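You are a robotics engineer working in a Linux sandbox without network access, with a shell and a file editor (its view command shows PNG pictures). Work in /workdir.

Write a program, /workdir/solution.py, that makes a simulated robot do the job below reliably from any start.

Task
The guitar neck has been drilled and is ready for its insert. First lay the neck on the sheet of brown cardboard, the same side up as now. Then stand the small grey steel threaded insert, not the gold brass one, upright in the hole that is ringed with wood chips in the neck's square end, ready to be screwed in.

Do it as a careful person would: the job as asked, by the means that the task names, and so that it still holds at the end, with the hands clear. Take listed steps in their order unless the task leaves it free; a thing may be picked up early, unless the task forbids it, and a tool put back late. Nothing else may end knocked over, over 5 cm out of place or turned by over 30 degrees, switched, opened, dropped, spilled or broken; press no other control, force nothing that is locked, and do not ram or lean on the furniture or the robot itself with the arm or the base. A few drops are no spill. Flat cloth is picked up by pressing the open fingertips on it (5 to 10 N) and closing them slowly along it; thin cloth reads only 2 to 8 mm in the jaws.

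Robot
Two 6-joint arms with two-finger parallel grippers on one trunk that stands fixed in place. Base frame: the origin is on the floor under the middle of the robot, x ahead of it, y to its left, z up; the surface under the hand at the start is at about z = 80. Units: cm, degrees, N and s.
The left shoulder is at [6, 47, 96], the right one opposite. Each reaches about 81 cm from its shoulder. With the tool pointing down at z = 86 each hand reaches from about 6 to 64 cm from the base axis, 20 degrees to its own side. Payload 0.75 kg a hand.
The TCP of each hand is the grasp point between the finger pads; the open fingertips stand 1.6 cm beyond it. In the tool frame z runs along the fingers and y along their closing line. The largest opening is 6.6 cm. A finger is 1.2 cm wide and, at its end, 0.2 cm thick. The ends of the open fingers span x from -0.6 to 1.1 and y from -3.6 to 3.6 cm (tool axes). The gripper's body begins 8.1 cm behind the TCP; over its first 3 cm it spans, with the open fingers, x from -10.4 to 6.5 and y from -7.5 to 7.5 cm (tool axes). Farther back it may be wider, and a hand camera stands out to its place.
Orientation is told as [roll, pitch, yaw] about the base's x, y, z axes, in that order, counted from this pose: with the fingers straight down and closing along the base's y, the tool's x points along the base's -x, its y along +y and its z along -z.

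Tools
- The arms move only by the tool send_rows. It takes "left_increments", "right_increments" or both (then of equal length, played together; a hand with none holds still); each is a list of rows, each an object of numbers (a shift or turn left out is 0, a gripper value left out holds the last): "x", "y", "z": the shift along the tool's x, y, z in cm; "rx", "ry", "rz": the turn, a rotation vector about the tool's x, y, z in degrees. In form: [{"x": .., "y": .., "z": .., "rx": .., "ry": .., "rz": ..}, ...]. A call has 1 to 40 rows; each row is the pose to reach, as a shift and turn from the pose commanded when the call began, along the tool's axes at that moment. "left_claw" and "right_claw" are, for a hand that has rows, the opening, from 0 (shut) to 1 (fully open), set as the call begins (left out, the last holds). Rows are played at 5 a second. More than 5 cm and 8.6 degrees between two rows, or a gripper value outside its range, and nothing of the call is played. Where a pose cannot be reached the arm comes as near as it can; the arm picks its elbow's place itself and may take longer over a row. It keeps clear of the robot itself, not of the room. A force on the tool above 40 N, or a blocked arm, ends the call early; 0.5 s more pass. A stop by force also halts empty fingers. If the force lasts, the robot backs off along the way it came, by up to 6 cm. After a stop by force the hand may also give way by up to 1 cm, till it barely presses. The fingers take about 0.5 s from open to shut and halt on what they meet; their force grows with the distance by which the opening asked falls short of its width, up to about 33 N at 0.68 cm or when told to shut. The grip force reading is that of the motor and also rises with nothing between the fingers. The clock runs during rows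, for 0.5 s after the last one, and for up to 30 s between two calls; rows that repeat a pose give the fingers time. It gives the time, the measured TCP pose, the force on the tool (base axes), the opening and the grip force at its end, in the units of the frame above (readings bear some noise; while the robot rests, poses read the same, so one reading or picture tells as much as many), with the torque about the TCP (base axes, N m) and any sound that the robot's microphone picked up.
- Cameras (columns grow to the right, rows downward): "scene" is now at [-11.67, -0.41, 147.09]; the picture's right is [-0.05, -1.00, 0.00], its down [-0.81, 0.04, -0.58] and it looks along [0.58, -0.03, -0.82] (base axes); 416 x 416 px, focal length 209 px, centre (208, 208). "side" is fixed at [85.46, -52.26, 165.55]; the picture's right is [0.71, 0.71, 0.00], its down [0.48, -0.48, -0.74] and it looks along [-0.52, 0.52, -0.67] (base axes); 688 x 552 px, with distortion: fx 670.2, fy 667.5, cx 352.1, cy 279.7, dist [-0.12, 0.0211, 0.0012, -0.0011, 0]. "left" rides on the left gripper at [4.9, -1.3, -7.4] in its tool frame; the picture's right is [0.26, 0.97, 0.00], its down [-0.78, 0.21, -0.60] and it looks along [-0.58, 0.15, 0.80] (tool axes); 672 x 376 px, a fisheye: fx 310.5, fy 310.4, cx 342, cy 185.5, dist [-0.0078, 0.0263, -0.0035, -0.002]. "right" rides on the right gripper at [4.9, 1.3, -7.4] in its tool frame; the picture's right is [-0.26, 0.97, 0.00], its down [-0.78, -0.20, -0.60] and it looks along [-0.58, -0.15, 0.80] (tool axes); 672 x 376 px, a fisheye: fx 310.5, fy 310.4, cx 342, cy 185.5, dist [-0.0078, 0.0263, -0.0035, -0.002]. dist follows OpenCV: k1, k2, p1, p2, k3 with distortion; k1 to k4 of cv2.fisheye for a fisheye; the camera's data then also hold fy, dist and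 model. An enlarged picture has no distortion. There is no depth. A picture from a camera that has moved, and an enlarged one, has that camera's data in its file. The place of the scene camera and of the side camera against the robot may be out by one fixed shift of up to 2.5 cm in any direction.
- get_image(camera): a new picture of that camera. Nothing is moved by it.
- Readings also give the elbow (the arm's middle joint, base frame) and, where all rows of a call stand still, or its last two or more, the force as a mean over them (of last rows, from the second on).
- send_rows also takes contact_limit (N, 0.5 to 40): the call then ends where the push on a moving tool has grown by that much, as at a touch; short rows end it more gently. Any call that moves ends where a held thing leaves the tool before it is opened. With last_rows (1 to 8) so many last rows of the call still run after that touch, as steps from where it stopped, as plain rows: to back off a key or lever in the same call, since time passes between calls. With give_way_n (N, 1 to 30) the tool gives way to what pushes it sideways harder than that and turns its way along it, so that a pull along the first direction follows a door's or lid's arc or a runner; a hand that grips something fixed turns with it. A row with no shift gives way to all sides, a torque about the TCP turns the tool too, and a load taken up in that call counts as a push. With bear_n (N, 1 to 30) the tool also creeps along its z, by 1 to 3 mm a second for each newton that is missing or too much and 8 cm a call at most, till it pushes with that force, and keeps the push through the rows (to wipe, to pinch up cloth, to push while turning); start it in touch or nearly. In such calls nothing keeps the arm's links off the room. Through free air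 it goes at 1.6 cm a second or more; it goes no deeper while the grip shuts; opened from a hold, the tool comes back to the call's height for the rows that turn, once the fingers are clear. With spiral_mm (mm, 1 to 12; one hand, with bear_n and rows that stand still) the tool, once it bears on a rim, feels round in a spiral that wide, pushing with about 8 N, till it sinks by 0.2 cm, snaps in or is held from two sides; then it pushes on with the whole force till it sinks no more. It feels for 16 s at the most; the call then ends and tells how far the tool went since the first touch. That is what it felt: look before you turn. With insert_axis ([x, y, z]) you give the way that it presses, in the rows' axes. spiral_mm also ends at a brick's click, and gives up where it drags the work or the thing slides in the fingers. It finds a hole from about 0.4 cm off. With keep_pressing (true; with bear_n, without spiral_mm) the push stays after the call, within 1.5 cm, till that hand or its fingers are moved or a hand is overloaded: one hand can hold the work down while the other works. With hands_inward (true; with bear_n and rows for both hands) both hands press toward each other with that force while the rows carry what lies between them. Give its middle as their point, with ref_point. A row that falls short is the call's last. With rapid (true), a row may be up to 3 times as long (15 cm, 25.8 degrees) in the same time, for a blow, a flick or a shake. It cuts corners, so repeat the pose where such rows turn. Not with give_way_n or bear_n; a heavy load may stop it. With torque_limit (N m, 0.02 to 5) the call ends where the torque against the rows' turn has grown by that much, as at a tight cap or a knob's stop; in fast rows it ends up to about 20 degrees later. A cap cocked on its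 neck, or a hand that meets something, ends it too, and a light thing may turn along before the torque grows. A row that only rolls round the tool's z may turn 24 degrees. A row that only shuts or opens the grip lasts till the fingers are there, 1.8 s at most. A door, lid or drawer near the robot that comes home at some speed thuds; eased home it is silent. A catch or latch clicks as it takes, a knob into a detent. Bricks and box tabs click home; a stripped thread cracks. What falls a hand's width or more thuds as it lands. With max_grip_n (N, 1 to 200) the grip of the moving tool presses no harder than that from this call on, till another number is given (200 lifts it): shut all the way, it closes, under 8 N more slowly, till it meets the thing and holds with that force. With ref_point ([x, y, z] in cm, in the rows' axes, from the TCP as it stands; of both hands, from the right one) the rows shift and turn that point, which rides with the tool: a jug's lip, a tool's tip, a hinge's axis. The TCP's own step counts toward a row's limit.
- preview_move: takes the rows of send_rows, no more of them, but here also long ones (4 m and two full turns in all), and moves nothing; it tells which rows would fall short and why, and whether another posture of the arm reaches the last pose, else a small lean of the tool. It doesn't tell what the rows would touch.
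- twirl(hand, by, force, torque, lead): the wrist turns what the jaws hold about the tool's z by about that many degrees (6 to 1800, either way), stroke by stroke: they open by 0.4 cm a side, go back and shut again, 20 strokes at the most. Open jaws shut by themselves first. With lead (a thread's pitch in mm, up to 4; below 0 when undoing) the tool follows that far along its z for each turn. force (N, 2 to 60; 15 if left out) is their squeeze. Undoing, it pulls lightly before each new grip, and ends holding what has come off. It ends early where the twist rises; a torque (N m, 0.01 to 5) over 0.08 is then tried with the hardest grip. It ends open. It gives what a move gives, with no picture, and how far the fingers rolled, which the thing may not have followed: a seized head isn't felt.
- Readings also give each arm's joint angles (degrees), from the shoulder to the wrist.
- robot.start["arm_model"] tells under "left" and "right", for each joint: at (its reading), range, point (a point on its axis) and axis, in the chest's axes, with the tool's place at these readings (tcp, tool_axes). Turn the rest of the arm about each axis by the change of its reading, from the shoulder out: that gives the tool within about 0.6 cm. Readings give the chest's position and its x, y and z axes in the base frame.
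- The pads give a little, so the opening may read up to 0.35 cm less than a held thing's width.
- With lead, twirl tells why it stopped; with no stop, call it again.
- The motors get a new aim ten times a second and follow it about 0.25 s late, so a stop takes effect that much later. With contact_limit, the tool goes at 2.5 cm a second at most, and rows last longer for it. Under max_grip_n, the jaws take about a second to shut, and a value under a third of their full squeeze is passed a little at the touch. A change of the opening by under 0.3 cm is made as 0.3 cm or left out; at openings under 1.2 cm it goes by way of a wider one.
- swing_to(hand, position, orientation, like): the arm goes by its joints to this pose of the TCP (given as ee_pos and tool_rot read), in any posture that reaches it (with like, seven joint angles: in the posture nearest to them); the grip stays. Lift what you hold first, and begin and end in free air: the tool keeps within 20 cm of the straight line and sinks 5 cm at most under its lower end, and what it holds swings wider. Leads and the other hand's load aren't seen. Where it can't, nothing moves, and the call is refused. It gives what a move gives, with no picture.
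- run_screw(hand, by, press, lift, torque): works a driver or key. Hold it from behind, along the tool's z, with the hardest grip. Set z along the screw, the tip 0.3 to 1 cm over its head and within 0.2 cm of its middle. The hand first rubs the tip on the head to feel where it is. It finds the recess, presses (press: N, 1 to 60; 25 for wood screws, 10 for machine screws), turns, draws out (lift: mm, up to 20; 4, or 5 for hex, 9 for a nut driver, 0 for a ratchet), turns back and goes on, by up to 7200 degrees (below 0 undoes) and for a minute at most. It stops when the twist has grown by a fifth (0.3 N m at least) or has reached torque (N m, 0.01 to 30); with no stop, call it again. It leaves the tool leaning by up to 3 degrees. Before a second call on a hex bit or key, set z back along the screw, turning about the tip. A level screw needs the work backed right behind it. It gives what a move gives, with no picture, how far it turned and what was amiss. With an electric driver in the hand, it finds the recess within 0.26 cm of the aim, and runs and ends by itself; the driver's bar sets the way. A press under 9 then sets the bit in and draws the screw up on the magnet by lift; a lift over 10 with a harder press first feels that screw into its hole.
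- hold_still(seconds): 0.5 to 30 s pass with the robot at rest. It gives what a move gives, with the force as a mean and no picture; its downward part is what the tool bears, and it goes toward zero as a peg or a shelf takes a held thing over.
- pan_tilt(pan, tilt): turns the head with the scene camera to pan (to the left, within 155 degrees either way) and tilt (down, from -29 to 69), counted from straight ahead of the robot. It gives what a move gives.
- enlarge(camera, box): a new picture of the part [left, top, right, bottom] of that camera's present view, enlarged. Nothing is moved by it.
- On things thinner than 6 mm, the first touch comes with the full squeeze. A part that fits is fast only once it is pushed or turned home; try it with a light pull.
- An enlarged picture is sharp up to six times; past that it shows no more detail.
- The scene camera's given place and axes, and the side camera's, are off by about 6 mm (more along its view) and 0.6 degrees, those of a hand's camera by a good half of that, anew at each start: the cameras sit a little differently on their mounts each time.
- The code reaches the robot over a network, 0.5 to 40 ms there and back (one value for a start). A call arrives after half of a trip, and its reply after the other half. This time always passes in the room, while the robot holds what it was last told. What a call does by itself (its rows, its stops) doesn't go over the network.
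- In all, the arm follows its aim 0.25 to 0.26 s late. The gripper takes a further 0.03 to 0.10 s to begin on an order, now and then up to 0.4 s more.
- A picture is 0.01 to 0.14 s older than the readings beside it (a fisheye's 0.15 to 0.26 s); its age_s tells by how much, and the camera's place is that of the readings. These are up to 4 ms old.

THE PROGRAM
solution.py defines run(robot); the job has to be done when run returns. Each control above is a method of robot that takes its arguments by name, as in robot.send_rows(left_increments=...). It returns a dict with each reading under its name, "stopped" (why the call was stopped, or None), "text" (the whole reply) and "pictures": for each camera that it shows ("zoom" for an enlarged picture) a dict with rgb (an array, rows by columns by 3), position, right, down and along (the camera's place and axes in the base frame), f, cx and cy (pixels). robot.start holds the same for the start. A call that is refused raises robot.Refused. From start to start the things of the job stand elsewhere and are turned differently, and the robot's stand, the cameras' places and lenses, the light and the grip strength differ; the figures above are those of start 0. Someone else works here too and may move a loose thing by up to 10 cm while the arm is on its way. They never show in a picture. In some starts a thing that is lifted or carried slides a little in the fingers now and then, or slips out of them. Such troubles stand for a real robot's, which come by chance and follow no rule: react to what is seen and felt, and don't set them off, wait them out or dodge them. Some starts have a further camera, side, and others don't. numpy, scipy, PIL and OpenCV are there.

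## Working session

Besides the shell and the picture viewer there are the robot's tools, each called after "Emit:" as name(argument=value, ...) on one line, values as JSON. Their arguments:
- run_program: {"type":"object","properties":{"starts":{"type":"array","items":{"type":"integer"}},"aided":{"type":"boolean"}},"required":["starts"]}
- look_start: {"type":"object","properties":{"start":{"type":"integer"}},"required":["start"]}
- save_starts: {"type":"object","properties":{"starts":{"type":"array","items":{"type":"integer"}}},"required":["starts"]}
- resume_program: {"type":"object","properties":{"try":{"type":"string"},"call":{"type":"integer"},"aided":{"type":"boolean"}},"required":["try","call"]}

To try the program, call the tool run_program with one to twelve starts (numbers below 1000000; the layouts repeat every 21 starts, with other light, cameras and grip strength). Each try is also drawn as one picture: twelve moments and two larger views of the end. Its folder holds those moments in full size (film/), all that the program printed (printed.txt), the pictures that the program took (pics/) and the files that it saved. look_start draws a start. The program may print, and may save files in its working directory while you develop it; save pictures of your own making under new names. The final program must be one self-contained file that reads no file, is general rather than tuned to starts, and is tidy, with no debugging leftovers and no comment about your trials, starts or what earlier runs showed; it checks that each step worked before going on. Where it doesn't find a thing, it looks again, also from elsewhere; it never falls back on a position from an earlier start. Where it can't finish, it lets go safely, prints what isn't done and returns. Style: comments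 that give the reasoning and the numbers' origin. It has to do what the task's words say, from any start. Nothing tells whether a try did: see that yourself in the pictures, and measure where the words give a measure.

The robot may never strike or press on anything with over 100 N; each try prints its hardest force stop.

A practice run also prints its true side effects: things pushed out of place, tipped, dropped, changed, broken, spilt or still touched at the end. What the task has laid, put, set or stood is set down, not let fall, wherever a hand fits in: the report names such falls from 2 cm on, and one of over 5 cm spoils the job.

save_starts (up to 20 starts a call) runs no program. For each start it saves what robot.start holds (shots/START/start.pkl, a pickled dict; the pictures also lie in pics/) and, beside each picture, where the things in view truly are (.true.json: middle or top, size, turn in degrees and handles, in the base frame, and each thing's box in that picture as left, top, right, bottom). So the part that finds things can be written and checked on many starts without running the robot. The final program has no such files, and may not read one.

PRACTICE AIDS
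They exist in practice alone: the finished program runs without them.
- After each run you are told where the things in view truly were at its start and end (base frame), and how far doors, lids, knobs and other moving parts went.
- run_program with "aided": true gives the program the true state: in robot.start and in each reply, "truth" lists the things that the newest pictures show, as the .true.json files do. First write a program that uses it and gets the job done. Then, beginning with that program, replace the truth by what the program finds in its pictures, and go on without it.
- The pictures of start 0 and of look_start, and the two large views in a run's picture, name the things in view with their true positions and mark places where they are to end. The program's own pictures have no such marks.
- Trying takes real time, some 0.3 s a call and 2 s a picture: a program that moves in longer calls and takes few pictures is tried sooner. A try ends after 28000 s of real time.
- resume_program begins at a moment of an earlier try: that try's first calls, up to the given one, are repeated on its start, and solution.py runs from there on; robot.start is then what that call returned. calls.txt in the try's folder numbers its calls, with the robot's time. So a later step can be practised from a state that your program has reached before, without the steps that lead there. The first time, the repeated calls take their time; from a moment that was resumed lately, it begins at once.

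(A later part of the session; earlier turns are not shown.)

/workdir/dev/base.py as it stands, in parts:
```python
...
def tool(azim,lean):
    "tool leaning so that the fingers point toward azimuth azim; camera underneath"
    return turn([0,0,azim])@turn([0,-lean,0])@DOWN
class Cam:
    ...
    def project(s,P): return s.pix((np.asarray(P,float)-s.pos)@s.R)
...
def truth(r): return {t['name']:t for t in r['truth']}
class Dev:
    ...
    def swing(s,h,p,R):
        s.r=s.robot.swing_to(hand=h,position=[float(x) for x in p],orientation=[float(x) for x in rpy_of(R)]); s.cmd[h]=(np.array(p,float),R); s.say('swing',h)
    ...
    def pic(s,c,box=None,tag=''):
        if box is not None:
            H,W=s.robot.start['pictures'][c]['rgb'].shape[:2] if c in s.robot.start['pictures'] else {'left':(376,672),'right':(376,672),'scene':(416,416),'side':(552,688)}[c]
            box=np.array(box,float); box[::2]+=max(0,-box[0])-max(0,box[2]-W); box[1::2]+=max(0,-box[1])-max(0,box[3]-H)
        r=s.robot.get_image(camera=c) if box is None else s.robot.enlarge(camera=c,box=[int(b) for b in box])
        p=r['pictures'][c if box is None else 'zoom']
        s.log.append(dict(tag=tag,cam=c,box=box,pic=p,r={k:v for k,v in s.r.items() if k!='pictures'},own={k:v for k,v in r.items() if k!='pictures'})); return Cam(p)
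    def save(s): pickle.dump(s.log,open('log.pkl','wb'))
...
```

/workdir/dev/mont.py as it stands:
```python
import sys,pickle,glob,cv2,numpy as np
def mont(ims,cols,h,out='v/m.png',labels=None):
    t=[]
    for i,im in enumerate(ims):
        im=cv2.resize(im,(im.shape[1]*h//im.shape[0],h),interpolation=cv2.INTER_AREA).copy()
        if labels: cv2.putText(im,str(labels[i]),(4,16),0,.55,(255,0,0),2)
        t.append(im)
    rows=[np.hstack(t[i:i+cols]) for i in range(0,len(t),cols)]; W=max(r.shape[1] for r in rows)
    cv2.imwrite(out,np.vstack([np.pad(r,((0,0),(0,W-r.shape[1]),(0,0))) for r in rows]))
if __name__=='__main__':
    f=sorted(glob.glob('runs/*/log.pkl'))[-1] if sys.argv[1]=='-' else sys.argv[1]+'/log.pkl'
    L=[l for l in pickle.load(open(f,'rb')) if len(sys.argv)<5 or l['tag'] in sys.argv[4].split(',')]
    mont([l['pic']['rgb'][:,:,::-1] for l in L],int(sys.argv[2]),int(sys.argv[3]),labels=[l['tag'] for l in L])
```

View /workdir/start0/pics/000_side.png

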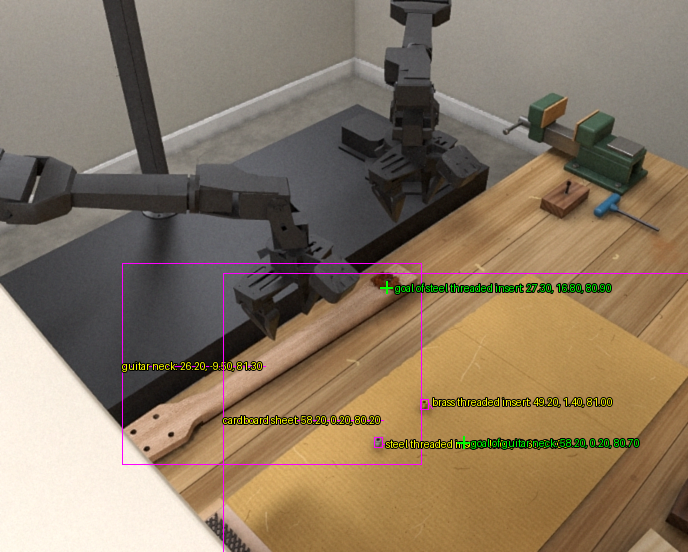

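```bash
cd /workdir; python3 dev/mont.py runs/019_start4 3 416; python3 - <<'E'
import json,glob
for s in range(21):
    T={t['name']:t for t in json.load(open(glob.glob(f'shots/{s}/pics/*scene*.true.json')[0]))['things']}
    g=lambda n,k='centre':T.get(n,{}).get(k)
    print(s,'neck',g('guitar neck'),g('guitar neck','yaw'),'hole',g('neck heel hole','top'),'sheet',g('cardboard sheet'),g('cardboard sheet','yaw'),'st',g('steel threaded insert'),'br',g('brass threaded insert'),[n for n in T if n.split()[0] not in('guitar','neck','cardboard','steel','brass')])
E
```

```text
0 neck [26.2, -9.5, 81.3] -92.0 hole [27.3, 16.8, 80.9] sheet [58.2, 0.2, 80.2] 88.0 st [49.0, -8.6, 81.0] br [49.2, 1.4, 81.0] []
1 neck [36.5, -13.4, 81.3] -90.0 hole [36.5, 13.0, 80.9] sheet [62.2, 8.5, 80.2] 91.0 st [53.4, -0.7, 81.0] br [53.2, 9.3, 81.0] ['right bench drawer']
2 neck [23.9, 39.6, 81.3] 89.0 hole [23.7, 13.3, 80.9] sheet [55.6, 5.2, 80.2] 92.0 st [46.9, -4.1, 81.0] br [46.6, 5.9, 81.0] ['black neck bolt', 'mahogany trial block', 'long hex key']
3 neck [31.5, -18.4, 81.3] -90.0 hole [31.5, 8.0, 80.9] sheet [55.5, 5.5, 80.2] 90.0 st [46.5, -3.5, 81.0] br [46.5, 6.5, 81.0] ['right bench drawer']
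4 neck [31.5, -8.4, 81.3] -90.0 hole [31.5, 18.0, 80.9] sheet [56.1, 4.9, 80.2] -89.0 st [64.9, 14.1, 81.0] br [65.1, 4.1, 81.0] []
5 neck [31.5, 32.0, 81.3] 89.0 hole [31.0, 5.7, 80.9] sheet [62.3, 5.9, 80.2] 96.0 st [54.3, -4.0, 81.0] br [53.2, 5.9, 81.0] ['right bench drawer']
6 neck [31.3, -27.1, 81.3] -84.0 hole [28.7, -0.9, 80.9] sheet [59.8, 6.2, 80.2] 95.0 st [51.5, -3.5, 81.0] br [50.7, 6.5, 81.0] ['plywood board', 'grip mat', 'drill press table', 'drill chuck', 'quill lock lever', 'drill press switch', 'drill quill']
7 neck [28.5, -12.5, 81.3] -91.0 hole [28.8, 13.9, 80.9] sheet [55.9, 11.5, 80.2] -86.0 st [64.3, 21.1, 81.0] br [64.9, 11.1, 81.0] ['black neck bolt', 'mahogany trial block']
8 neck [30.6, -7.5, 81.3] -91.0 hole [31.2, 18.8, 80.9] sheet [54.0, 8.0, 80.2] -90.0 st [63.0, 17.0, 81.0] br [63.0, 7.0, 81.0] ['right bench drawer', 'left bench drawer']
9 neck [26.6, -19.5, 81.3] -97.0 hole [29.9, 6.6, 80.9] sheet [54.0, 8.0, 80.2] -90.0 st [63.0, 17.0, 81.0] br [63.0, 7.0, 81.0] []
10 neck [31.5, -23.4, 81.3] -90.0 hole [31.5, 3.0, 80.9] sheet [58.3, 0.8, 80.2] -96.0 st [68.2, 8.8, 81.0] br [67.2, -1.1, 81.0] []
11 neck [24.1, -24.3, 81.3] -87.0 hole [22.6, 2.0, 80.9] sheet [57.0, -4.4, 80.2] -93.0 st [66.4, 4.1, 81.0] br [65.9, -5.8, 81.0] ['plywood board', 'quill lock lever', 'grip mat', 'drill press table', 'drill chuck']
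12 neck [31.5, -18.4, 81.3] -90.0 hole [31.5, 8.0, 80.9] sheet [55.2, 8.4, 80.2] 88.0 st [45.9, -0.3, 81.0] br [46.2, 9.7, 81.0] []
13 neck [33.3, -24.7, 81.3] -93.0 hole [34.5, 1.6, 80.9] sheet [59.5, -3.0, 80.2] 92.0 st [50.9, -12.4, 81.0] br [50.5, -2.4, 81.0] ['right bench drawer']
14 neck [27.5, -6.0, 81.3] -96.0 hole [30.2, 20.2, 80.9] sheet [54.0, 8.0, 80.2] -90.0 st [63.0, 17.0, 81.0] br [63.0, 7.0, 81.0] ['right bench drawer', 'left bench drawer', 'black neck bolt', 'mahogany trial block']
15 neck [26.8, -19.5, 81.3] -95.0 hole [29.1, 6.8, 80.9] sheet [54.0, 8.0, 80.2] -90.0 st [63.0, 17.0, 81.0] br [63.0, 7.0, 81.0] []
16 neck [31.5, -18.4, 81.3] -90.0 hole [31.5, 8.0, 80.9] sheet [57.7, 6.3, 80.2] 90.0 st [48.6, -2.6, 81.0] br [48.7, 7.4, 81.0] []
17 neck [28.1, 20.2, 81.3] 96.0 hole [30.8, -6.0, 80.9] sheet [57.8, 0.4, 80.2] -84.0 st [65.8, 10.3, 81.0] br [66.9, 0.3, 81.0] ['black neck bolt']
18 neck [32.8, 24.7, 81.3] 83.0 hole [29.7, -1.5, 80.9] sheet [61.4, 6.2, 80.2] -91.0 st [70.6, 15.0, 81.0] br [70.4, 5.0, 81.0] []
19 neck [28.0, -18.7, 81.3] -82.0 hole [24.2, 7.4, 80.9] sheet [58.7, 6.8, 80.2] 88.0 st [49.4, -1.9, 81.0] br [49.7, 8.1, 81.0] []
20 neck [31.5, -18.4, 81.3] -90.0 hole [31.5, 8.0, 80.9] sheet [59.0, 3.5, 80.2] 91.0 st [50.2, -5.7, 81.0] br [50.0, 4.3, 81.0] ['right bench drawer', 'plywood board']
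```

View /workdir/v/m.png

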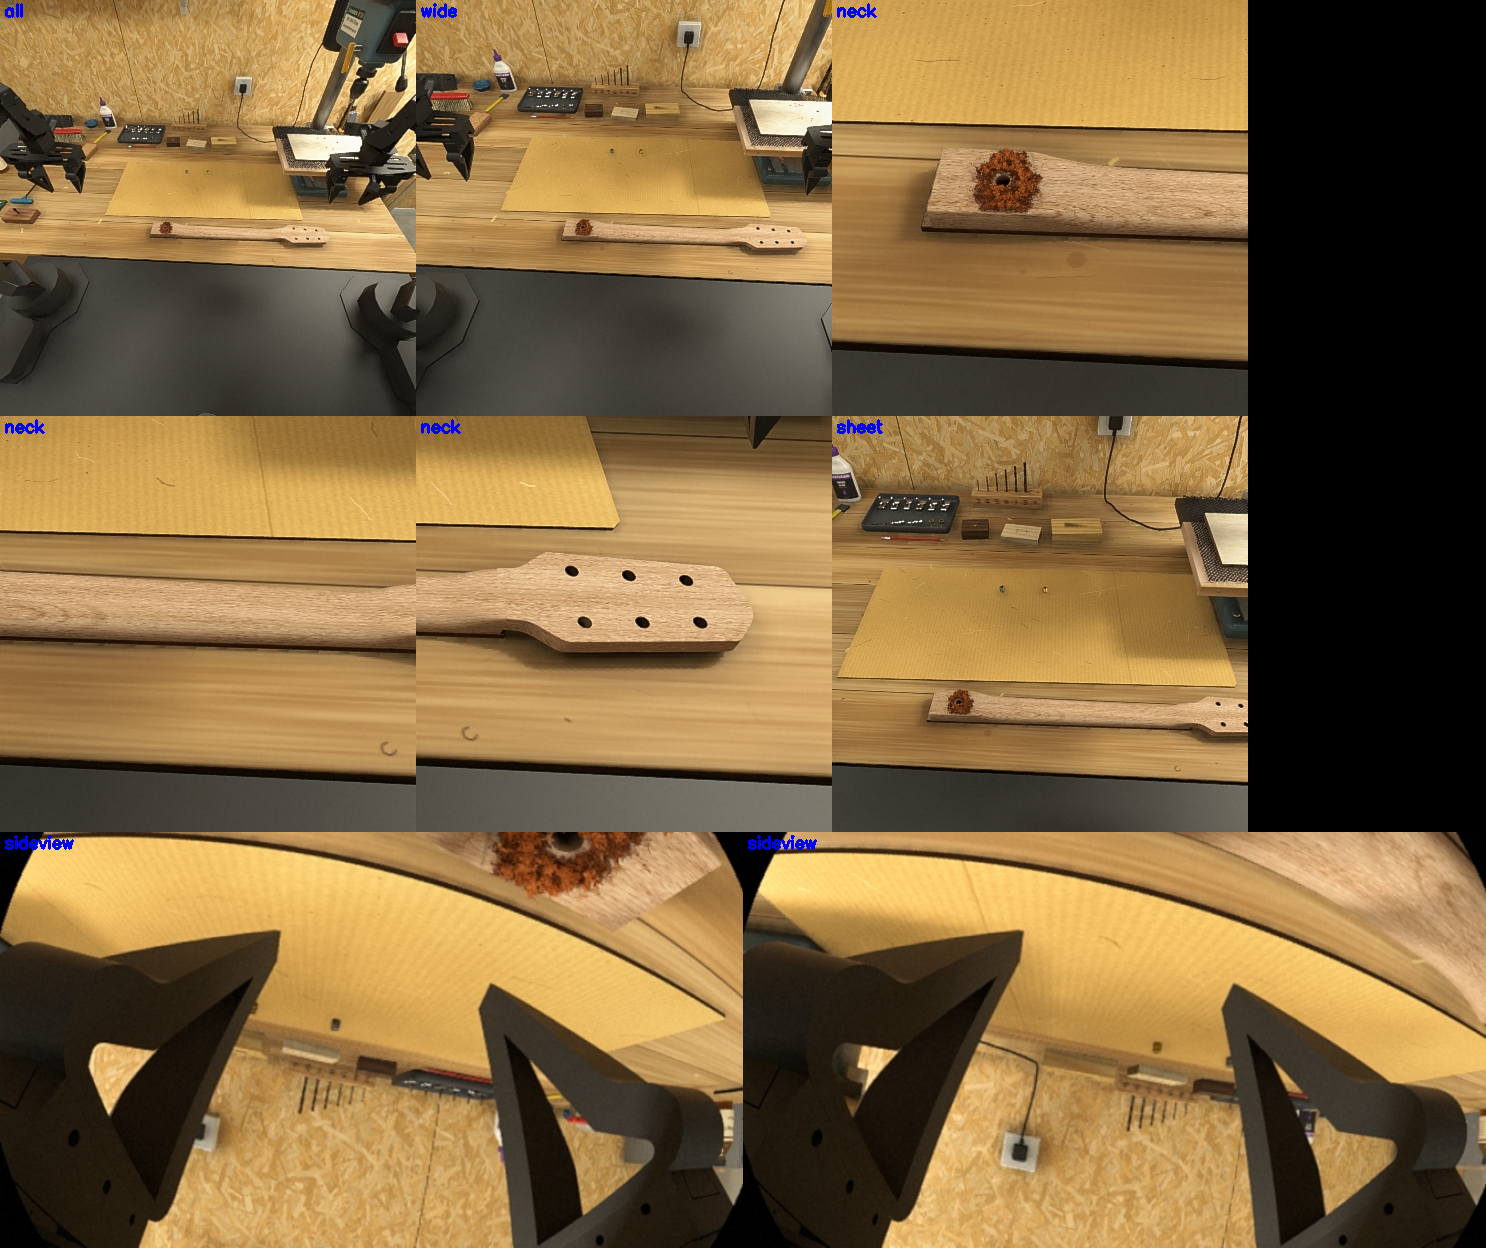

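```bash
cd /workdir; cat > dev/e7.py <<'E'
def run(robot):
    D=Dev(robot); D.say=lambda *a:None; T=truth(robot.start)
    for h,sg in(('left',1),('right',-1)): D.swing(h,[27,sg*48,110],tool(0,0))
    r=robot.pan_tilt(pan=-35,tilt=35); D.r=robot.hold_still(seconds=.5); D.pic('scene',tag='rightside'); T.update(truth(D.log[-1]['own']))
    robot.pan_tilt(pan=0,tilt=50); D.r=robot.hold_still(seconds=.5)
    cam=D.pic('scene',tag='all'); T.update(truth(D.log[-1]['own']))
    def z(P,half,tag):
        P=np.array(P,float); u=cam.project(P); w=half*cam.f[0]/((P-cam.pos)@cam.R[:,2]); D.pic('scene',[u[0]-w,u[1]-w,u[0]+w,u[1]+w],tag)
    for y in(-40,-12,16,44): z([31,y,80],17,'map')
    for y in(-26,6,38): z([59,y,80],19,'map')
    n=T['guitar neck']; c=np.array(n['centre']); a=-np.array([np.cos(np.radians(n['yaw'])),np.sin(np.radians(n['yaw'])),0])
    G=sorted([c+18*a,c-13*a],key=lambda g:-g[1]); az=np.degrees(np.arctan2(*(G[1]-G[0])[1::-1]))
    for h,g,A,sg in(('left',G[0],az,1),('right',G[1],az+180,-1)):
        for lean,up in((5,12),(28,8)):
            try:
                D.swing(h,g+[0,0,up],tool(A,lean)); D.r=robot.hold_still(seconds=.8); D.pic(h,tag='hover')
            except robot.Refused as e: print(h,lean,e)
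        D.swing(h,[27,sg*48,110],tool(0,0))
    D.log[0]['T']=T; D.log[0]['model']={k:robot.start[k] for k in('arm_model','chest position')}; D.save()
E
cat dev/base.py dev/e7.py > solution.py
```

```text
(no output)
```

Emit:
run_program(starts=[0,1,2,3,4,5,6,7,8,9,10], aided=true)

```text
start 0: the program ran to its end; ended at 25 s after 29 calls; force stops 0; side effects: none; picture: runs/020_start0/film.png
truly, at the start (base frame, cm): guitar neck middle [26.2, -9.5, 81.3], turned -92.0 degrees; cardboard sheet middle [58.2, 0.2, 80.2], turned 88.0 degrees; steel threaded insert middle [49.0, -8.6, 81.0], turned 88.0 degrees; neck heel hole top [27.3, 16.8, 80.9], turned -92.0 degrees; brass threaded insert middle [49.2, 1.4, 81.0], turned 88.0 degrees
truly, at the end (base frame, cm): guitar neck middle [26.2, -9.5, 81.3], turned -92.0 degrees; cardboard sheet middle [58.2, 0.2, 80.2], turned 88.0 degrees; steel threaded insert middle [49.0, -8.6, 81.0], turned 88.0 degrees; neck heel hole top [27.3, 16.8, 80.9], turned -92.0 degrees; black neck bolt middle [35.0, 65.0, 83.6], turned -90.0 degrees; mahogany trial block middle [35.0, 65.0, 81.4], turned -90.0 degrees; plywood board middle [62.6, -55.1, 97.8], turned -90.0 degrees; grip mat middle [63.5, -56.5, 97.2], its own corners [[50.2, -36.0, 97.2], [50.2, -76.1, 97.2], [71.0, -77.4, 97.2], [80.0, -36.0, 97.2]], 100% lying open; long hex key middle [48.3, 70.0, 81.0], turned -90.0 degrees; drill chuck middle [65.0, -55.0, 118.1], turned to 0.0 degrees (shut 0.0, open 360.0); drill press table middle [64.5, -55.6, 95.4], slid to 0.0 (shut 0.0, open 4.0); quill lock lever middle [63.9, -47.5, 128.0], turned to 70.0 degrees (shut 0.0, open 70.0); vise jaw middle [20.8, 83.0, 85.8], slid to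 8.0 (shut 0.0, open 9.0); drill quill middle [65.0, -55.0, 128.9], slid to 0.0 (shut 0.0, open 6.0)
truly, parts that move: vise jaw slides from 0 (shut) to 90 (open) mm: 80 at the start, 80 to 80 on the way, 80 at the end; drill chuck turns from 0 (shut) to 360 (open) degrees: 0 at the start, 0 to 0 on the way, 0 at the end; drill press table slides from 0 (shut) to 40 (open) mm: 0 at the start, 0 to 0 on the way, 0 at the end; quill lock lever turns from 0 (shut) to 70 (open) degrees: 70 at the start, 70 to 70 on the way, 70 at the end; drill quill slides from 0 (shut) to 60 (open) mm: 0 at the start, 0 to 0 on the way, 0 at the end; drill press switch turns from -25 (shut) to 25 (open) degrees: -25 at the start, -25 to -25 on the way, -25 at the end

start 1: the program ran to its end; ended at 23 s after 29 calls; force stops 0; side effects: none; picture: runs/020_start1/film.png
truly, at the start (base frame, cm): guitar neck middle [36.5, -13.4, 81.3], turned -90.0 degrees; cardboard sheet middle [62.2, 8.5, 80.2], turned 91.0 degrees; steel threaded insert middle [53.4, -0.7, 81.0], turned 91.0 degrees; neck heel hole top [36.5, 13.0, 80.9], turned -90.0 degrees; brass threaded insert middle [53.2, 9.3, 81.0], turned 91.0 degrees; right bench drawer middle [47.2, -8.0, 67.8], slid to 0.0 (shut 0.0, open 34.0)
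truly, at the end (base frame, cm): guitar neck middle [36.5, -13.4, 81.3], turned -90.0 degrees; cardboard sheet middle [62.2, 8.5, 80.2], turned 91.0 degrees; steel threaded insert middle [53.4, -0.7, 81.0], turned 91.0 degrees; neck heel hole top [36.5, 13.0, 80.9], turned -90.0 degrees; black neck bolt middle [40.0, 70.0, 83.6], turned -90.0 degrees; mahogany trial block middle [40.0, 70.0, 81.4], turned -90.0 degrees; plywood board middle [67.6, -50.1, 97.8], turned -90.0 degrees; drill press switch middle [61.6, -49.3, 133.2], turned to -25.0 degrees (shut -25.0, open 25.0); grip mat middle [68.5, -51.5, 97.2], its own corners [[55.2, -31.0, 97.2], [55.2, -71.1, 97.2], [76.0, -72.4, 97.2], [85.0, -31.0, 97.2]], 100% lying open; drill chuck middle [70.0, -50.0, 118.1], turned to 0.0 degrees (shut 0.0, open 360.0); drill press table middle [69.5, -50.7, 95.4], slid to 0.0 (shut 0.0, open 4.0); long hex key middle [53.3, 75.0, 81.0], turned -90.0 degrees
truly, parts that move: right bench drawer slides from 0 (shut) to 340 (open) mm: 0 at the start, 0 to 0 on the way, 0 at the end; drill press switch turns from -25 (shut) to 25 (open) degrees: -25 at the start, -25 to -25 on the way, -25 at the end; drill chuck turns from 0 (shut) to 360 (open) degrees: 0 at the start, 0 to 0 on the way, 0 at the end; drill press table slides from 0 (shut) to 40 (open) mm: 0 at the start, 0 to 0 on the way, 0 at the end

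start 2: the program ran to its end; ended at 17 s after 25 calls; force stops 0; side effects: none; picture: runs/020_start2/film.png
truly, at the start (base frame, cm): guitar neck middle [23.9, 39.6, 81.3], turned 89.0 degrees; cardboard sheet middle [55.6, 5.2, 80.2], turned 92.0 degrees; steel threaded insert middle [46.9, -4.1, 81.0], turned 92.0 degrees; neck heel hole top [23.7, 13.3, 80.9], turned 89.0 degrees; brass threaded insert middle [46.6, 5.9, 81.0], turned 92.0 degrees; black neck bolt middle [35.0, 65.0, 83.6], turned -90.0 degrees; mahogany trial block middle [35.0, 65.0, 81.4], turned -90.0 degrees; long hex key middle [48.3, 70.0, 81.0], turned -90.0 degrees
truly, at the end (base frame, cm): guitar neck middle [23.9, 39.6, 81.3], turned 89.0 degrees; cardboard sheet middle [55.6, 5.2, 80.2], turned 92.0 degrees; steel threaded insert middle [46.9, -4.1, 81.0], turned 92.0 degrees; neck heel hole top [23.7, 13.3, 80.9], turned 89.0 degrees; black neck bolt middle [35.0, 65.0, 83.6], turned -90.0 degrees; mahogany trial block middle [35.0, 65.0, 81.4], turned -90.0 degrees; plywood board middle [62.6, -55.1, 97.8], turned -90.0 degrees; drill press switch middle [56.6, -54.3, 133.2], turned to -25.0 degrees (shut -25.0, open 25.0); grip mat middle [63.5, -56.5, 97.2], its own corners [[50.2, -36.0, 97.2], [50.2, -76.1, 97.2], [71.0, -77.4, 97.2], [80.0, -36.0, 97.2]], 100% lying open; drill chuck middle [65.0, -55.0, 118.1], turned to 0.0 degrees (shut 0.0, open 360.0); long hex key middle [48.3, 70.0, 81.0], turned -90.0 degrees; drill press table middle [64.5, -55.6, 95.4], slid to 0.0 (shut 0.0, open 4.0); quill lock lever middle [63.9, -47.5, 128.0], turned to 70.0 degrees (shut 0.0, open 70.0); vise jaw middle [20.8, 83.0, 85.8], slid to 8.0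 (shut 0.0, open 9.0); drill quill middle [65.0, -55.0, 128.9], slid to 0.0 (shut 0.0, open 6.0)
truly, parts that move: vise jaw slides from 0 (shut) to 90 (open) mm: 80 at the start, 80 to 80 on the way, 80 at the end; drill press switch turns from -25 (shut) to 25 (open) degrees: -25 at the start, -25 to -25 on the way, -25 at the end; drill chuck turns from 0 (shut) to 360 (open) degrees: 0 at the start, 0 to 0 on the way, 0 at the end; drill press table slides from 0 (shut) to 40 (open) mm: 0 at the start, 0 to 0 on the way, 0 at the end; quill lock lever turns from 0 (shut) to 70 (open) degrees: 70 at the start, 70 to 70 on the way, 70 at the end; drill quill slides from 0 (shut) to 60 (open) mm: 0 at the start, 0 to 0 on the way, 0 at the end; vise handle turns from 0 (shut) to 8100 (open) degrees: 7200 at the start, 7200 to 7200 on the way, 7200 at the end
right 5 it found no way there; nothing moved
right 28 it found no way there; nothing moved

start 3: the program ran to its end; ended at 24 s after 29 calls; force stops 0; side effects: none; picture: runs/020_start3/film.png
truly, at the start (base frame, cm): guitar neck middle [31.5, -18.4, 81.3], turned -90.0 degrees; cardboard sheet middle [55.5, 5.5, 80.2], turned 90.0 degrees; steel threaded insert middle [46.5, -3.5, 81.0], turned 90.0 degrees; neck heel hole top [31.5, 8.0, 80.9], turned -90.0 degrees; brass threaded insert middle [46.5, 6.5, 81.0], turned 90.0 degrees; right bench drawer middle [42.2, -13.0, 67.8], slid to 0.0 (shut 0.0, open 34.0)
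truly, at the end (base frame, cm): guitar neck middle [31.5, -18.4, 81.3], turned -90.0 degrees; cardboard sheet middle [55.5, 5.5, 80.2], turned 90.0 degrees; steel threaded insert middle [46.5, -3.5, 81.0], turned 90.0 degrees; neck heel hole top [31.5, 8.0, 80.9], turned -90.0 degrees; mahogany trial block middle [35.0, 65.0, 81.4], turned -90.0 degrees; plywood board middle [62.6, -55.1, 97.8], turned -90.0 degrees; drill press switch middle [56.7, -54.3, 133.2], turned to -25.0 degrees (shut -25.0, open 25.0); grip mat middle [63.5, -56.5, 97.2], its own corners [[50.2, -36.0, 97.2], [50.2, -76.1, 97.2], [71.0, -77.3, 97.2], [80.0, -36.0, 97.2]], 100% lying open; drill chuck middle [65.0, -55.0, 118.1], turned to 0.0 degrees (shut 0.0, open 360.0); long hex key middle [48.3, 70.0, 81.0], turned -90.0 degrees; drill press table middle [64.5, -55.6, 95.4], slid to 0.0 (shut 0.0, open 4.0); quill lock lever middle [63.9, -47.4, 128.0], turned to 70.0 degrees (shut 0.0, open 70.0); vise jaw middle [20.8, 83.0, 85.8], slid to 8.0 (shut 0.0, open 9.0); drill quill middle [65.0, -55.0, 128.9], slid to 0.0 (shut 0.0, open 6.0)
truly, parts that move: right bench drawer slides from 0 (shut) to 340 (open) mm: 0 at the start, 0 to 0 on the way, 0 at the end; vise jaw slides from 0 (shut) to 90 (open) mm: 80 at the start, 80 to 80 on the way, 80 at the end; left bench drawer slides from 0 (shut) to 340 (open) mm: 0 at the start, 0 to 0 on the way, 0 at the end; drill press switch turns from -25 (shut) to 25 (open) degrees: -25 at the start, -25 to -25 on the way, -25 at the end; drill chuck turns from 0 (shut) to 360 (open) degrees: 0 at the start, 0 to 0 on the way, 0 at the end; drill press table slides from 0 (shut) to 40 (open) mm: 0 at the start, 0 to 0 on the way, 0 at the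 end; quill lock lever turns from 0 (shut) to 70 (open) degrees: 70 at the start, 70 to 70 on the way, 70 at the end; drill quill slides from 0 (shut) to 60 (open) mm: 0 at the start, 0 to 0 on the way, 0 at the end

start 4: the program ran to its end; ended at 24 s after 29 calls; force stops 0; side effects: none; picture: runs/020_start4/film.png
truly, at the start (base frame, cm): guitar neck middle [31.5, -8.4, 81.3], turned -90.0 degrees; cardboard sheet middle [56.1, 4.9, 80.2], turned -89.0 degrees; steel threaded insert middle [64.9, 14.1, 81.0], turned -89.0 degrees; neck heel hole top [31.5, 18.0, 80.9], turned -90.0 degrees; brass threaded insert middle [65.1, 4.1, 81.0], turned -89.0 degrees
truly, at the end (base frame, cm): guitar neck middle [31.5, -8.4, 81.3], turned -90.0 degrees; cardboard sheet middle [56.1, 4.9, 80.2], turned -89.0 degrees; steel threaded insert middle [64.9, 14.1, 81.0], turned -89.0 degrees; neck heel hole top [31.5, 18.0, 80.9], turned -90.0 degrees; plywood board middle [62.6, -45.1, 97.8], turned -90.0 degrees; drill press switch middle [56.7, -44.3, 133.2], turned to -25.0 degrees (shut -25.0, open 25.0); grip mat middle [63.5, -46.5, 97.2], its own corners [[50.2, -26.0, 97.2], [50.2, -66.1, 97.2], [71.0, -67.3, 97.2], [80.0, -26.0, 97.2]], 100% lying open; drill chuck middle [65.0, -45.0, 118.1], turned to 0.0 degrees (shut 0.0, open 360.0); mahogany trial block middle [35.0, 75.0, 81.4], turned -90.0 degrees; drill press table middle [64.5, -45.6, 95.4], slid to 0.0 (shut 0.0, open 4.0); quill lock lever middle [63.9, -37.4, 128.0], turned to 70.0 degrees (shut 0.0, open 70.0); drill quill middle [65.0, -45.0, 128.9], slid to 0.0 (shut 0.0, open 6.0); left bench drawer middle [42.2, 55.0, 67.8], slid to 0.0 (shut 0.0, open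 34.0)
truly, parts that move: drill press switch turns from -25 (shut) to 25 (open) degrees: -25 at the start, -25 to -25 on the way, -25 at the end; drill chuck turns from 0 (shut) to 360 (open) degrees: 0 at the start, 0 to 0 on the way, 0 at the end; drill press table slides from 0 (shut) to 40 (open) mm: 0 at the start, 0 to 0 on the way, 0 at the end; quill lock lever turns from 0 (shut) to 70 (open) degrees: 70 at the start, 70 to 70 on the way, 70 at the end; drill quill slides from 0 (shut) to 60 (open) mm: 0 at the start, 0 to 0 on the way, 0 at the end; left bench drawer slides from 0 (shut) to 340 (open) mm: 0 at the start, 0 to 0 on the way, 0 at the end

start 5: the program ran to its end; ended at 23 s after 27 calls; force stops 0; side effects: none; picture: runs/020_start5/film.png
truly, at the start (base frame, cm): guitar neck middle [31.5, 32.0, 81.3], turned 89.0 degrees; cardboard sheet middle [62.3, 5.9, 80.2], turned 96.0 degrees; steel threaded insert middle [54.3, -4.0, 81.0], turned 96.0 degrees; neck heel hole top [31.0, 5.7, 80.9], turned 89.0 degrees; brass threaded insert middle [53.2, 5.9, 81.0], turned 96.0 degrees; right bench drawer middle [47.2, -13.0, 67.8], slid to 0.0 (shut 0.0, open 34.0)
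truly, at the end (base frame, cm): guitar neck middle [31.5, 32.0, 81.3], turned 89.0 degrees; cardboard sheet middle [62.3, 5.9, 80.2], turned 96.0 degrees; steel threaded insert middle [54.3, -4.0, 81.0], turned 96.0 degrees; neck heel hole top [31.0, 5.7, 80.9], turned 89.0 degrees; black neck bolt middle [40.0, 65.0, 83.6], turned -90.0 degrees; mahogany trial block middle [40.0, 65.0, 81.4], turned -90.0 degrees; long hex key middle [53.3, 70.0, 81.0], turned -90.0 degrees; drill press switch middle [61.6, -54.3, 133.2], turned to -25.0 degrees (shut -25.0, open 25.0); vise jaw middle [25.8, 83.0, 85.8], slid to 8.0 (shut 0.0, open 9.0); plywood board middle [67.6, -55.1, 97.8], turned -90.0 degrees; grip mat middle [68.5, -56.5, 97.2], its own corners [[55.2, -36.0, 97.2], [55.2, -76.1, 97.2], [76.0, -77.4, 97.2], [85.0, -36.0, 97.2]], 100% lying open; drill chuck middle [70.0, -55.0, 118.1], turned to 0.0 degrees (shut 0.0, open 360.0); vise handle middle [17.1, 83.0, 84.0], turned to 7200.0 degrees (shut 0.0, open 8100.0)
truly, parts that move: right bench drawer slides from 0 (shut) to 340 (open) mm: 0 at the start, 0 to 0 on the way, 0 at the end; vise jaw slides from 0 (shut) to 90 (open) mm: 80 at the start, 80 to 80 on the way, 80 at the end; vise handle turns from 0 (shut) to 8100 (open) degrees: 7200 at the start, 7200 to 7200 on the way, 7200 at the end; drill press switch turns from -25 (shut) to 25 (open) degrees: -25 at the start, -25 to -25 on the way, -25 at the end; drill chuck turns from 0 (shut) to 360 (open) degrees: 0 at the start, 0 to 0 on the way, 0 at the end; left bench drawer slides from 0 (shut) to 340 (open) mm: 0 at the start, 0 to 0 on the way, 0 at the end
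right 5 it found no way there; nothing moved

start 6: the program ran to its end; ended at 22 s after 27 calls; force stops 0; side effects: none; picture: runs/020_start6/film.png
truly, at the start (base frame, cm): guitar neck middle [31.3, -27.1, 81.3], turned -84.0 degrees; cardboard sheet middle [59.8, 6.2, 80.2], turned 95.0 degrees; steel threaded insert middle [51.5, -3.5, 81.0], turned 95.0 degrees; neck heel hole top [28.7, -0.9, 80.9], turned -84.0 degrees; brass threaded insert middle [50.7, 6.5, 81.0], turned 95.0 degrees; plywood board middle [62.6, -55.1, 97.8], turned -90.0 degrees; grip mat middle [63.5, -56.5, 97.2], its own corners [[50.2, -36.0, 97.2], [50.2, -76.1, 97.2], [71.0, -77.3, 97.2], [80.0, -36.0, 97.2]], 100% lying open; drill press table middle [64.5, -55.6, 95.4], slid to 0.0 (shut 0.0, open 4.0); drill chuck middle [65.0, -55.0, 118.1], turned to 0.0 degrees (shut 0.0, open 360.0); quill lock lever middle [63.9, -47.4, 128.0], turned to 70.0 degrees (shut 0.0, open 70.0); drill press switch middle [56.7, -54.3, 133.2], turned to -25.0 degrees (shut -25.0, open 25.0); drill quill middle [65.0, -55.0, 128.9], slid to 0.0 (shut 0.0, open 6.0)
truly, at the end (base frame, cm): guitar neck middle [31.3, -27.1, 81.3], turned -84.0 degrees; cardboard sheet middle [59.8, 6.2, 80.2], turned 95.0 degrees; steel threaded insert middle [51.5, -3.5, 81.0], turned 95.0 degrees; neck heel hole top [28.7, -0.9, 80.9], turned -84.0 degrees; black neck bolt middle [35.0, 65.0, 83.6], turned -90.0 degrees; mahogany trial block middle [35.0, 65.0, 81.4], turned -90.0 degrees; plywood board middle [62.6, -55.1, 97.8], turned -90.0 degrees; drill press switch middle [56.7, -54.3, 133.2], turned to -25.0 degrees (shut -25.0, open 25.0); grip mat middle [63.5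, -56.5, 97.2], its own corners [[50.2, -36.0, 97.2], [50.2, -76.1, 97.2], [71.0, -77.3, 97.2], [80.0, -36.0, 97.2]], 100% lying open; long hex key middle [48.3, 70.0, 81.0], turned -90.0 degrees; drill chuck middle [65.0, -55.0, 118.1], turned to 0.0 degrees (shut 0.0, open 360.0); drill press table middle [64.5, -55.6, 95.4], slid to 0.0 (shut 0.0, open 4.0); quill lock lever middle [63.9, -47.4, 128.0], turned to 70.0 degrees (shut 0.0, open 70.0); vise jaw middle [20.8, 83.0, 85.8], slid to 8.0 (shut 0.0, open 9.0); drill quill middle [65.0, -55.0, 128.9], slid to 0.0 (shut 0.0, open 6.0); left bench drawer middle [42.2, 45.0, 67.8], slid to 0.0 (shut 0.0, open 34.0)
truly, parts that move: drill press table slides from 0 (shut) to 40 (open) mm: 0 at the start, 0 to 0 on the way, 0 at the end; drill chuck turns from 0 (shut) to 360 (open) degrees: 0 at the start, 0 to 0 on the way, 0 at the end; quill lock lever turns from 0 (shut) to 70 (open) degrees: 70 at the start, 70 to 70 on the way, 70 at the end; drill press switch turns from -25 (shut) to 25 (open) degrees: -25 at the start, -25 to -25 on the way, -25 at the end; drill quill slides from 0 (shut) to 60 (open) mm: 0 at the start, 0 to 0 on the way, 0 at the end; vise jaw slides from 0 (shut) to 90 (open) mm: 80 at the start, 80 to 80 on the way, 80 at the end; left bench drawer slides from 0 (shut) to 340 (open) mm: 0 at the start, 0 to 0 on the way, 0 at the end
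left 5 it found no way there; nothing moved

start 7: the program ran to its end; ended at 24 s after 29 calls; force stops 0; side effects: none; picture: runs/020_start7/film.png
truly, at the start (base frame, cm): guitar neck middle [28.5, -12.5, 81.3], turned -91.0 degrees; cardboard sheet middle [55.9, 11.5, 80.2], turned -86.0 degrees; steel threaded insert middle [64.3, 21.1, 81.0], turned -86.0 degrees; neck heel hole top [28.8, 13.9, 80.9], turned -91.0 degrees; brass threaded insert middle [64.9, 11.1, 81.0], turned -86.0 degrees; black neck bolt middle [35.0, 70.0, 83.6], turned -90.0 degrees; mahogany trial block middle [35.0, 70.0, 81.4], turned -90.0 degrees
truly, at the end (base frame, cm): guitar neck middle [28.5, -12.5, 81.3], turned -91.0 degrees; cardboard sheet middle [55.9, 11.5, 80.2], turned -86.0 degrees; steel threaded insert middle [64.3, 21.1, 81.0], turned -86.0 degrees; neck heel hole top [28.8, 13.9, 80.9], turned -91.0 degrees; mahogany trial block middle [35.0, 70.0, 81.4], turned -90.0 degrees; plywood board middle [62.6, -50.1, 97.8], turned -90.0 degrees; drill press switch middle [56.6, -49.3, 133.2], turned to -25.0 degrees (shut -25.0, open 25.0); grip mat middle [63.5, -51.5, 97.2], its own corners [[50.2, -31.0, 97.2], [50.2, -71.1, 97.2], [71.0, -72.4, 97.2], [80.0, -31.0, 97.2]], 100% lying open; drill chuck middle [65.0, -50.0, 118.1], turned to 0.0 degrees (shut 0.0, open 360.0); drill press table middle [64.5, -50.6, 95.4], slid to 0.0 (shut 0.0, open 4.0); quill lock lever middle [63.9, -42.5, 128.0], turned to 70.0 degrees (shut 0.0, open 70.0); long hex key middle [48.3, 75.0, 81.0], turned -90.0 degrees; drill quill middle [65.0, -50.0, 128.9], slid to 0.0 (shut 0.0, open 6.0)
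truly, parts that move: drill press switch turns from -25 (shut) to 25 (open) degrees: -25 at the start, -25 to -25 on the way, -25 at the end; drill chuck turns from 0 (shut) to 360 (open) degrees: 0 at the start, 0 to 0 on the way, 0 at the end; drill press table slides from 0 (shut) to 40 (open) mm: 0 at the start, 0 to 0 on the way, 0 at the end; quill lock lever turns from 0 (shut) to 70 (open) degrees: 70 at the start, 70 to 70 on the way, 70 at the end; drill quill slides from 0 (shut) to 60 (open) mm: 0 at the start, 0 to 0 on the way, 0 at the end

start 8: the program ran to its end; ended at 24 s after 29 calls; force stops 0; side effects: none; picture: runs/020_start8/film.png
truly, at the start (base frame, cm): guitar neck middle [30.6, -7.5, 81.3], turned -91.0 degrees; cardboard sheet middle [54.0, 8.0, 80.2], turned -90.0 degrees; steel threaded insert middle [63.0, 17.0, 81.0], turned -90.0 degrees; neck heel hole top [31.2, 18.8, 80.9], turned -91.0 degrees; brass threaded insert middle [63.0, 7.0, 81.0], turned -90.0 degrees; right bench drawer middle [42.2, -13.0, 67.8], slid to 0.0 (shut 0.0, open 34.0); left bench drawer middle [42.2, 45.0, 67.8], slid to 0.0 (shut 0.0, open 34.0)
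truly, at the end (base frame, cm): guitar neck middle [30.6, -7.5, 81.3], turned -91.0 degrees; cardboard sheet middle [54.0, 8.0, 80.2], turned -90.0 degrees; steel threaded insert middle [63.0, 17.0, 81.0], turned -90.0 degrees; neck heel hole top [31.2, 18.8, 80.9], turned -91.0 degrees; black neck bolt middle [35.0, 65.0, 83.6], turned -90.0 degrees; mahogany trial block middle [35.0, 65.0, 81.4], turned -90.0 degrees; plywood board middle [62.6, -55.1, 97.8], turned -90.0 degrees; drill press switch middle [56.6, -54.3, 133.2], turned to -25.0 degrees (shut -25.0, open 25.0); grip mat middle [63.5, -56.5, 97.2], its own corners [[50.2, -36.0, 97.2], [50.2, -76.1, 97.2], [71.0, -77.4, 97.2], [80.0, -36.0, 97.2]], 100% lying open; long hex key middle [48.3, 70.0, 81.0], turned -90.0 degrees; drill chuck middle [65.0, -55.0, 118.1], turned to 0.0 degrees (shut 0.0, open 360.0); drill press table middle [64.5, -55.6, 95.4], slid to 0.0 (shut 0.0, open 4.0); quill lock lever middle [63.9, -47.5, 128.0], turned to 70.0 degrees (shut 0.0, open 70.0); vise jaw middle [20.8, 83.0, 85.8], slid to 8.0 (shut 0.0, open 9.0); drill quill middle [65.0, -55.0, 128.9], slid to 0.0 (shut 0.0, open 6.0)
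truly, parts that move: right bench drawer slides from 0 (shut) to 340 (open) mm: 0 at the start, 0 to 0 on the way, 0 at the end; left bench drawer slides from 0 (shut) to 340 (open) mm: 0 at the start, 0 to 0 on the way, 0 at the end; vise jaw slides from 0 (shut) to 90 (open) mm: 80 at the start, 80 to 80 on the way, 80 at the end; drill press switch turns from -25 (shut) to 25 (open) degrees: -25 at the start, -25 to -25 on the way, -25 at the end; drill chuck turns from 0 (shut) to 360 (open) degrees: 0 at the start, 0 to 0 on the way, 0 at the end; drill press table slides from 0 (shut) to 40 (open) mm: 0 at the start, 0 to 0 on the way, 0 at the end; quill lock lever turns from 0 (shut) to 70 (open) degrees: 70 at the start, 70 to 70 on the way, 70 at the end; drill quill slides from 0 (shut) to 60 (open) mm: 0 at the start, 0 to 0 on the way, 0 at the end

start 9: the program ran to its end; ended at 24 s after 29 calls; force stops 0; side effects: none; picture: runs/020_start9/film.png
truly, at the start (base frame, cm): guitar neck middle [26.6, -19.5, 81.3], turned -97.0 degrees; cardboard sheet middle [54.0, 8.0, 80.2], turned -90.0 degrees; steel threaded insert middle [63.0, 17.0, 81.0], turned -90.0 degrees; neck heel hole top [29.9, 6.6, 80.9], turned -97.0 degrees; brass threaded insert middle [63.0, 7.0, 81.0], turned -90.0 degrees
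truly, at the end (base frame, cm): guitar neck middle [26.6, -19.5, 81.3], turned -97.0 degrees; cardboard sheet middle [54.0, 8.0, 80.2], turned -90.0 degrees; steel threaded insert middle [63.0, 17.0, 81.0], turned -90.0 degrees; neck heel hole top [29.9, 6.6, 80.9], turned -97.0 degrees; mahogany trial block middle [35.0, 65.0, 81.4], turned -90.0 degrees; plywood board middle [62.6, -55.1, 97.8], turned -90.0 degrees; drill press switch middle [56.7, -54.3, 133.2], turned to -25.0 degrees (shut -25.0, open 25.0); long hex key middle [48.3, 70.0, 81.0], turned -90.0 degrees; grip mat middle [63.5, -56.5, 97.2], its own corners [[50.2, -36.0, 97.2], [50.2, -76.1, 97.2], [71.0, -77.3, 97.2], [80.0, -36.0, 97.2]], 100% lying open; drill chuck middle [65.0, -55.0, 118.1], turned to 0.0 degrees (shut 0.0, open 360.0); drill press table middle [64.5, -55.6, 95.4], slid to 0.0 (shut 0.0, open 4.0); quill lock lever middle [63.9, -47.4, 128.0], turned to 70.0 degrees (shut 0.0, open 70.0); drill quill middle [65.0, -55.0, 128.9], slid to 0.0 (shut 0.0, open 6.0)
truly, parts that move: drill press switch turns from -25 (shut) to 25 (open) degrees: -25 at the start, -25 to -25 on the way, -25 at the end; drill chuck turns from 0 (shut) to 360 (open) degrees: 0 at the start, 0 to 0 on the way, 0 at the end; drill press table slides from 0 (shut) to 40 (open) mm: 0 at the start, 0 to 0 on the way, 0 at the end; quill lock lever turns from 0 (shut) to 70 (open) degrees: 70 at the start, 70 to 70 on the way, 70 at the end; drill quill slides from 0 (shut) to 60 (open) mm: 0 at the start, 0 to 0 on the way, 0 at the end; vise jaw slides from 0 (shut) to 90 (open) mm: 80 at the start, 80 to 80 on the way, 80 at the end

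start 10: the program ran to its end; ended at 24 s after 29 calls; force stops 0; side effects: none; picture: runs/020_start10/film.png
truly, at the start (base frame, cm): guitar neck middle [31.5, -23.4, 81.3], turned -90.0 degrees; cardboard sheet middle [58.3, 0.8, 80.2], turned -96.0 degrees; steel threaded insert middle [68.2, 8.8, 81.0], turned -96.0 degrees; neck heel hole top [31.5, 3.0, 80.9], turned -90.0 degrees; brass threaded insert middle [67.2, -1.1, 81.0], turned -96.0 degrees
truly, at the end (base frame, cm): guitar neck middle [31.5, -23.4, 81.3], turned -90.0 degrees; cardboard sheet middle [58.3, 0.8, 80.2], turned -96.0 degrees; steel threaded insert middle [68.2, 8.8, 81.0], turned -96.0 degrees; neck heel hole top [31.5, 3.0, 80.9], turned -90.0 degrees; mahogany trial block middle [35.0, 60.0, 81.4], turned -90.0 degrees; long hex key middle [48.3, 65.0, 81.0], turned -90.0 degrees; vise jaw middle [20.8, 78.0, 85.8], slid to 8.0 (shut 0.0, open 9.0); plywood board middle [62.6, -60.1, 97.8], turned -90.0 degrees; drill press switch middle [56.6, -59.3, 133.2], turned to -25.0 degrees (shut -25.0, open 25.0); grip mat middle [63.5, -61.5, 97.2], its own corners [[50.2, -41.0, 97.2], [50.2, -81.1, 97.2], [71.0, -82.4, 97.2], [80.0, -41.0, 97.2]], 100% lying open; drill chuck middle [65.0, -60.0, 118.1], turned to 0.0 degrees (shut 0.0, open 360.0); quill lock lever middle [63.9, -52.5, 128.0], turned to 70.0 degrees (shut 0.0, open 70.0); drill press table middle [64.5, -60.6, 95.4], slid to 0.0 (shut 0.0, open 4.0); vise handle middle [12.1, 78.0, 84.0], turned to 7200.0 degrees (shut 0.0, open 8100.0); drill quill middle [65.0, -60.0, 128.9], slid to 0.0 (shut 0.0, open 6.0)
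truly, parts that move: vise jaw slides from 0 (shut) to 90 (open) mm: 80 at the start, 80 to 80 on the way, 80 at the end; drill press switch turns from -25 (shut) to 25 (open) degrees: -25 at the start, -25 to -25 on the way, -25 at the end; drill chuck turns from 0 (shut) to 360 (open) degrees: 0 at the start, 0 to 0 on the way, 0 at the end; quill lock lever turns from 0 (shut) to 70 (open) degrees: 70 at the start, 70 to 70 on the way, 70 at the end; drill press table slides from 0 (shut) to 40 (open) mm: 0 at the start, 0 to 0 on the way, 0 at the end; drill quill slides from 0 (shut) to 60 (open) mm: 0 at the start, 0 to 0 on the way, 0 at the end; vise handle turns from 0 (shut) to 8100 (open) degrees: 7200 at the start, 7200 to 7200 on the way, 7200 at the end
```

```bash
cd /workdir; python3 - <<'E'
import sys,pickle; sys.path.insert(0,'dev')
from mont import mont
ims=[];lab=[]
for s in range(11):
    L=pickle.load(open(f'runs/020_start{s}/log.pkl','rb')); ims+=[l['pic']['rgb'][:,:,::-1] for l in L if l['tag']=='all']; lab.append(s)
ims.append(L[0]['pic']['rgb'][:,:,::-1]); lab.append('r')
mont(ims,4,400,labels=lab)
ims=[];lab=[]
for s in (0,1,4,5,7):
    L=pickle.load(open(f'runs/020_start{s}/log.pkl','rb')); x=[l for l in L if l['tag']=='hover']; x=x+x[-1:]*(4-len(x)); ims+=[l['pic']['rgb'][:,:,::-1] for l in x]; lab+=[f"{s} {l['cam']}" for l in x]
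mont(ims,4,230,out='v/m2.png',labels=lab)
E
```

```text
(no output)
```

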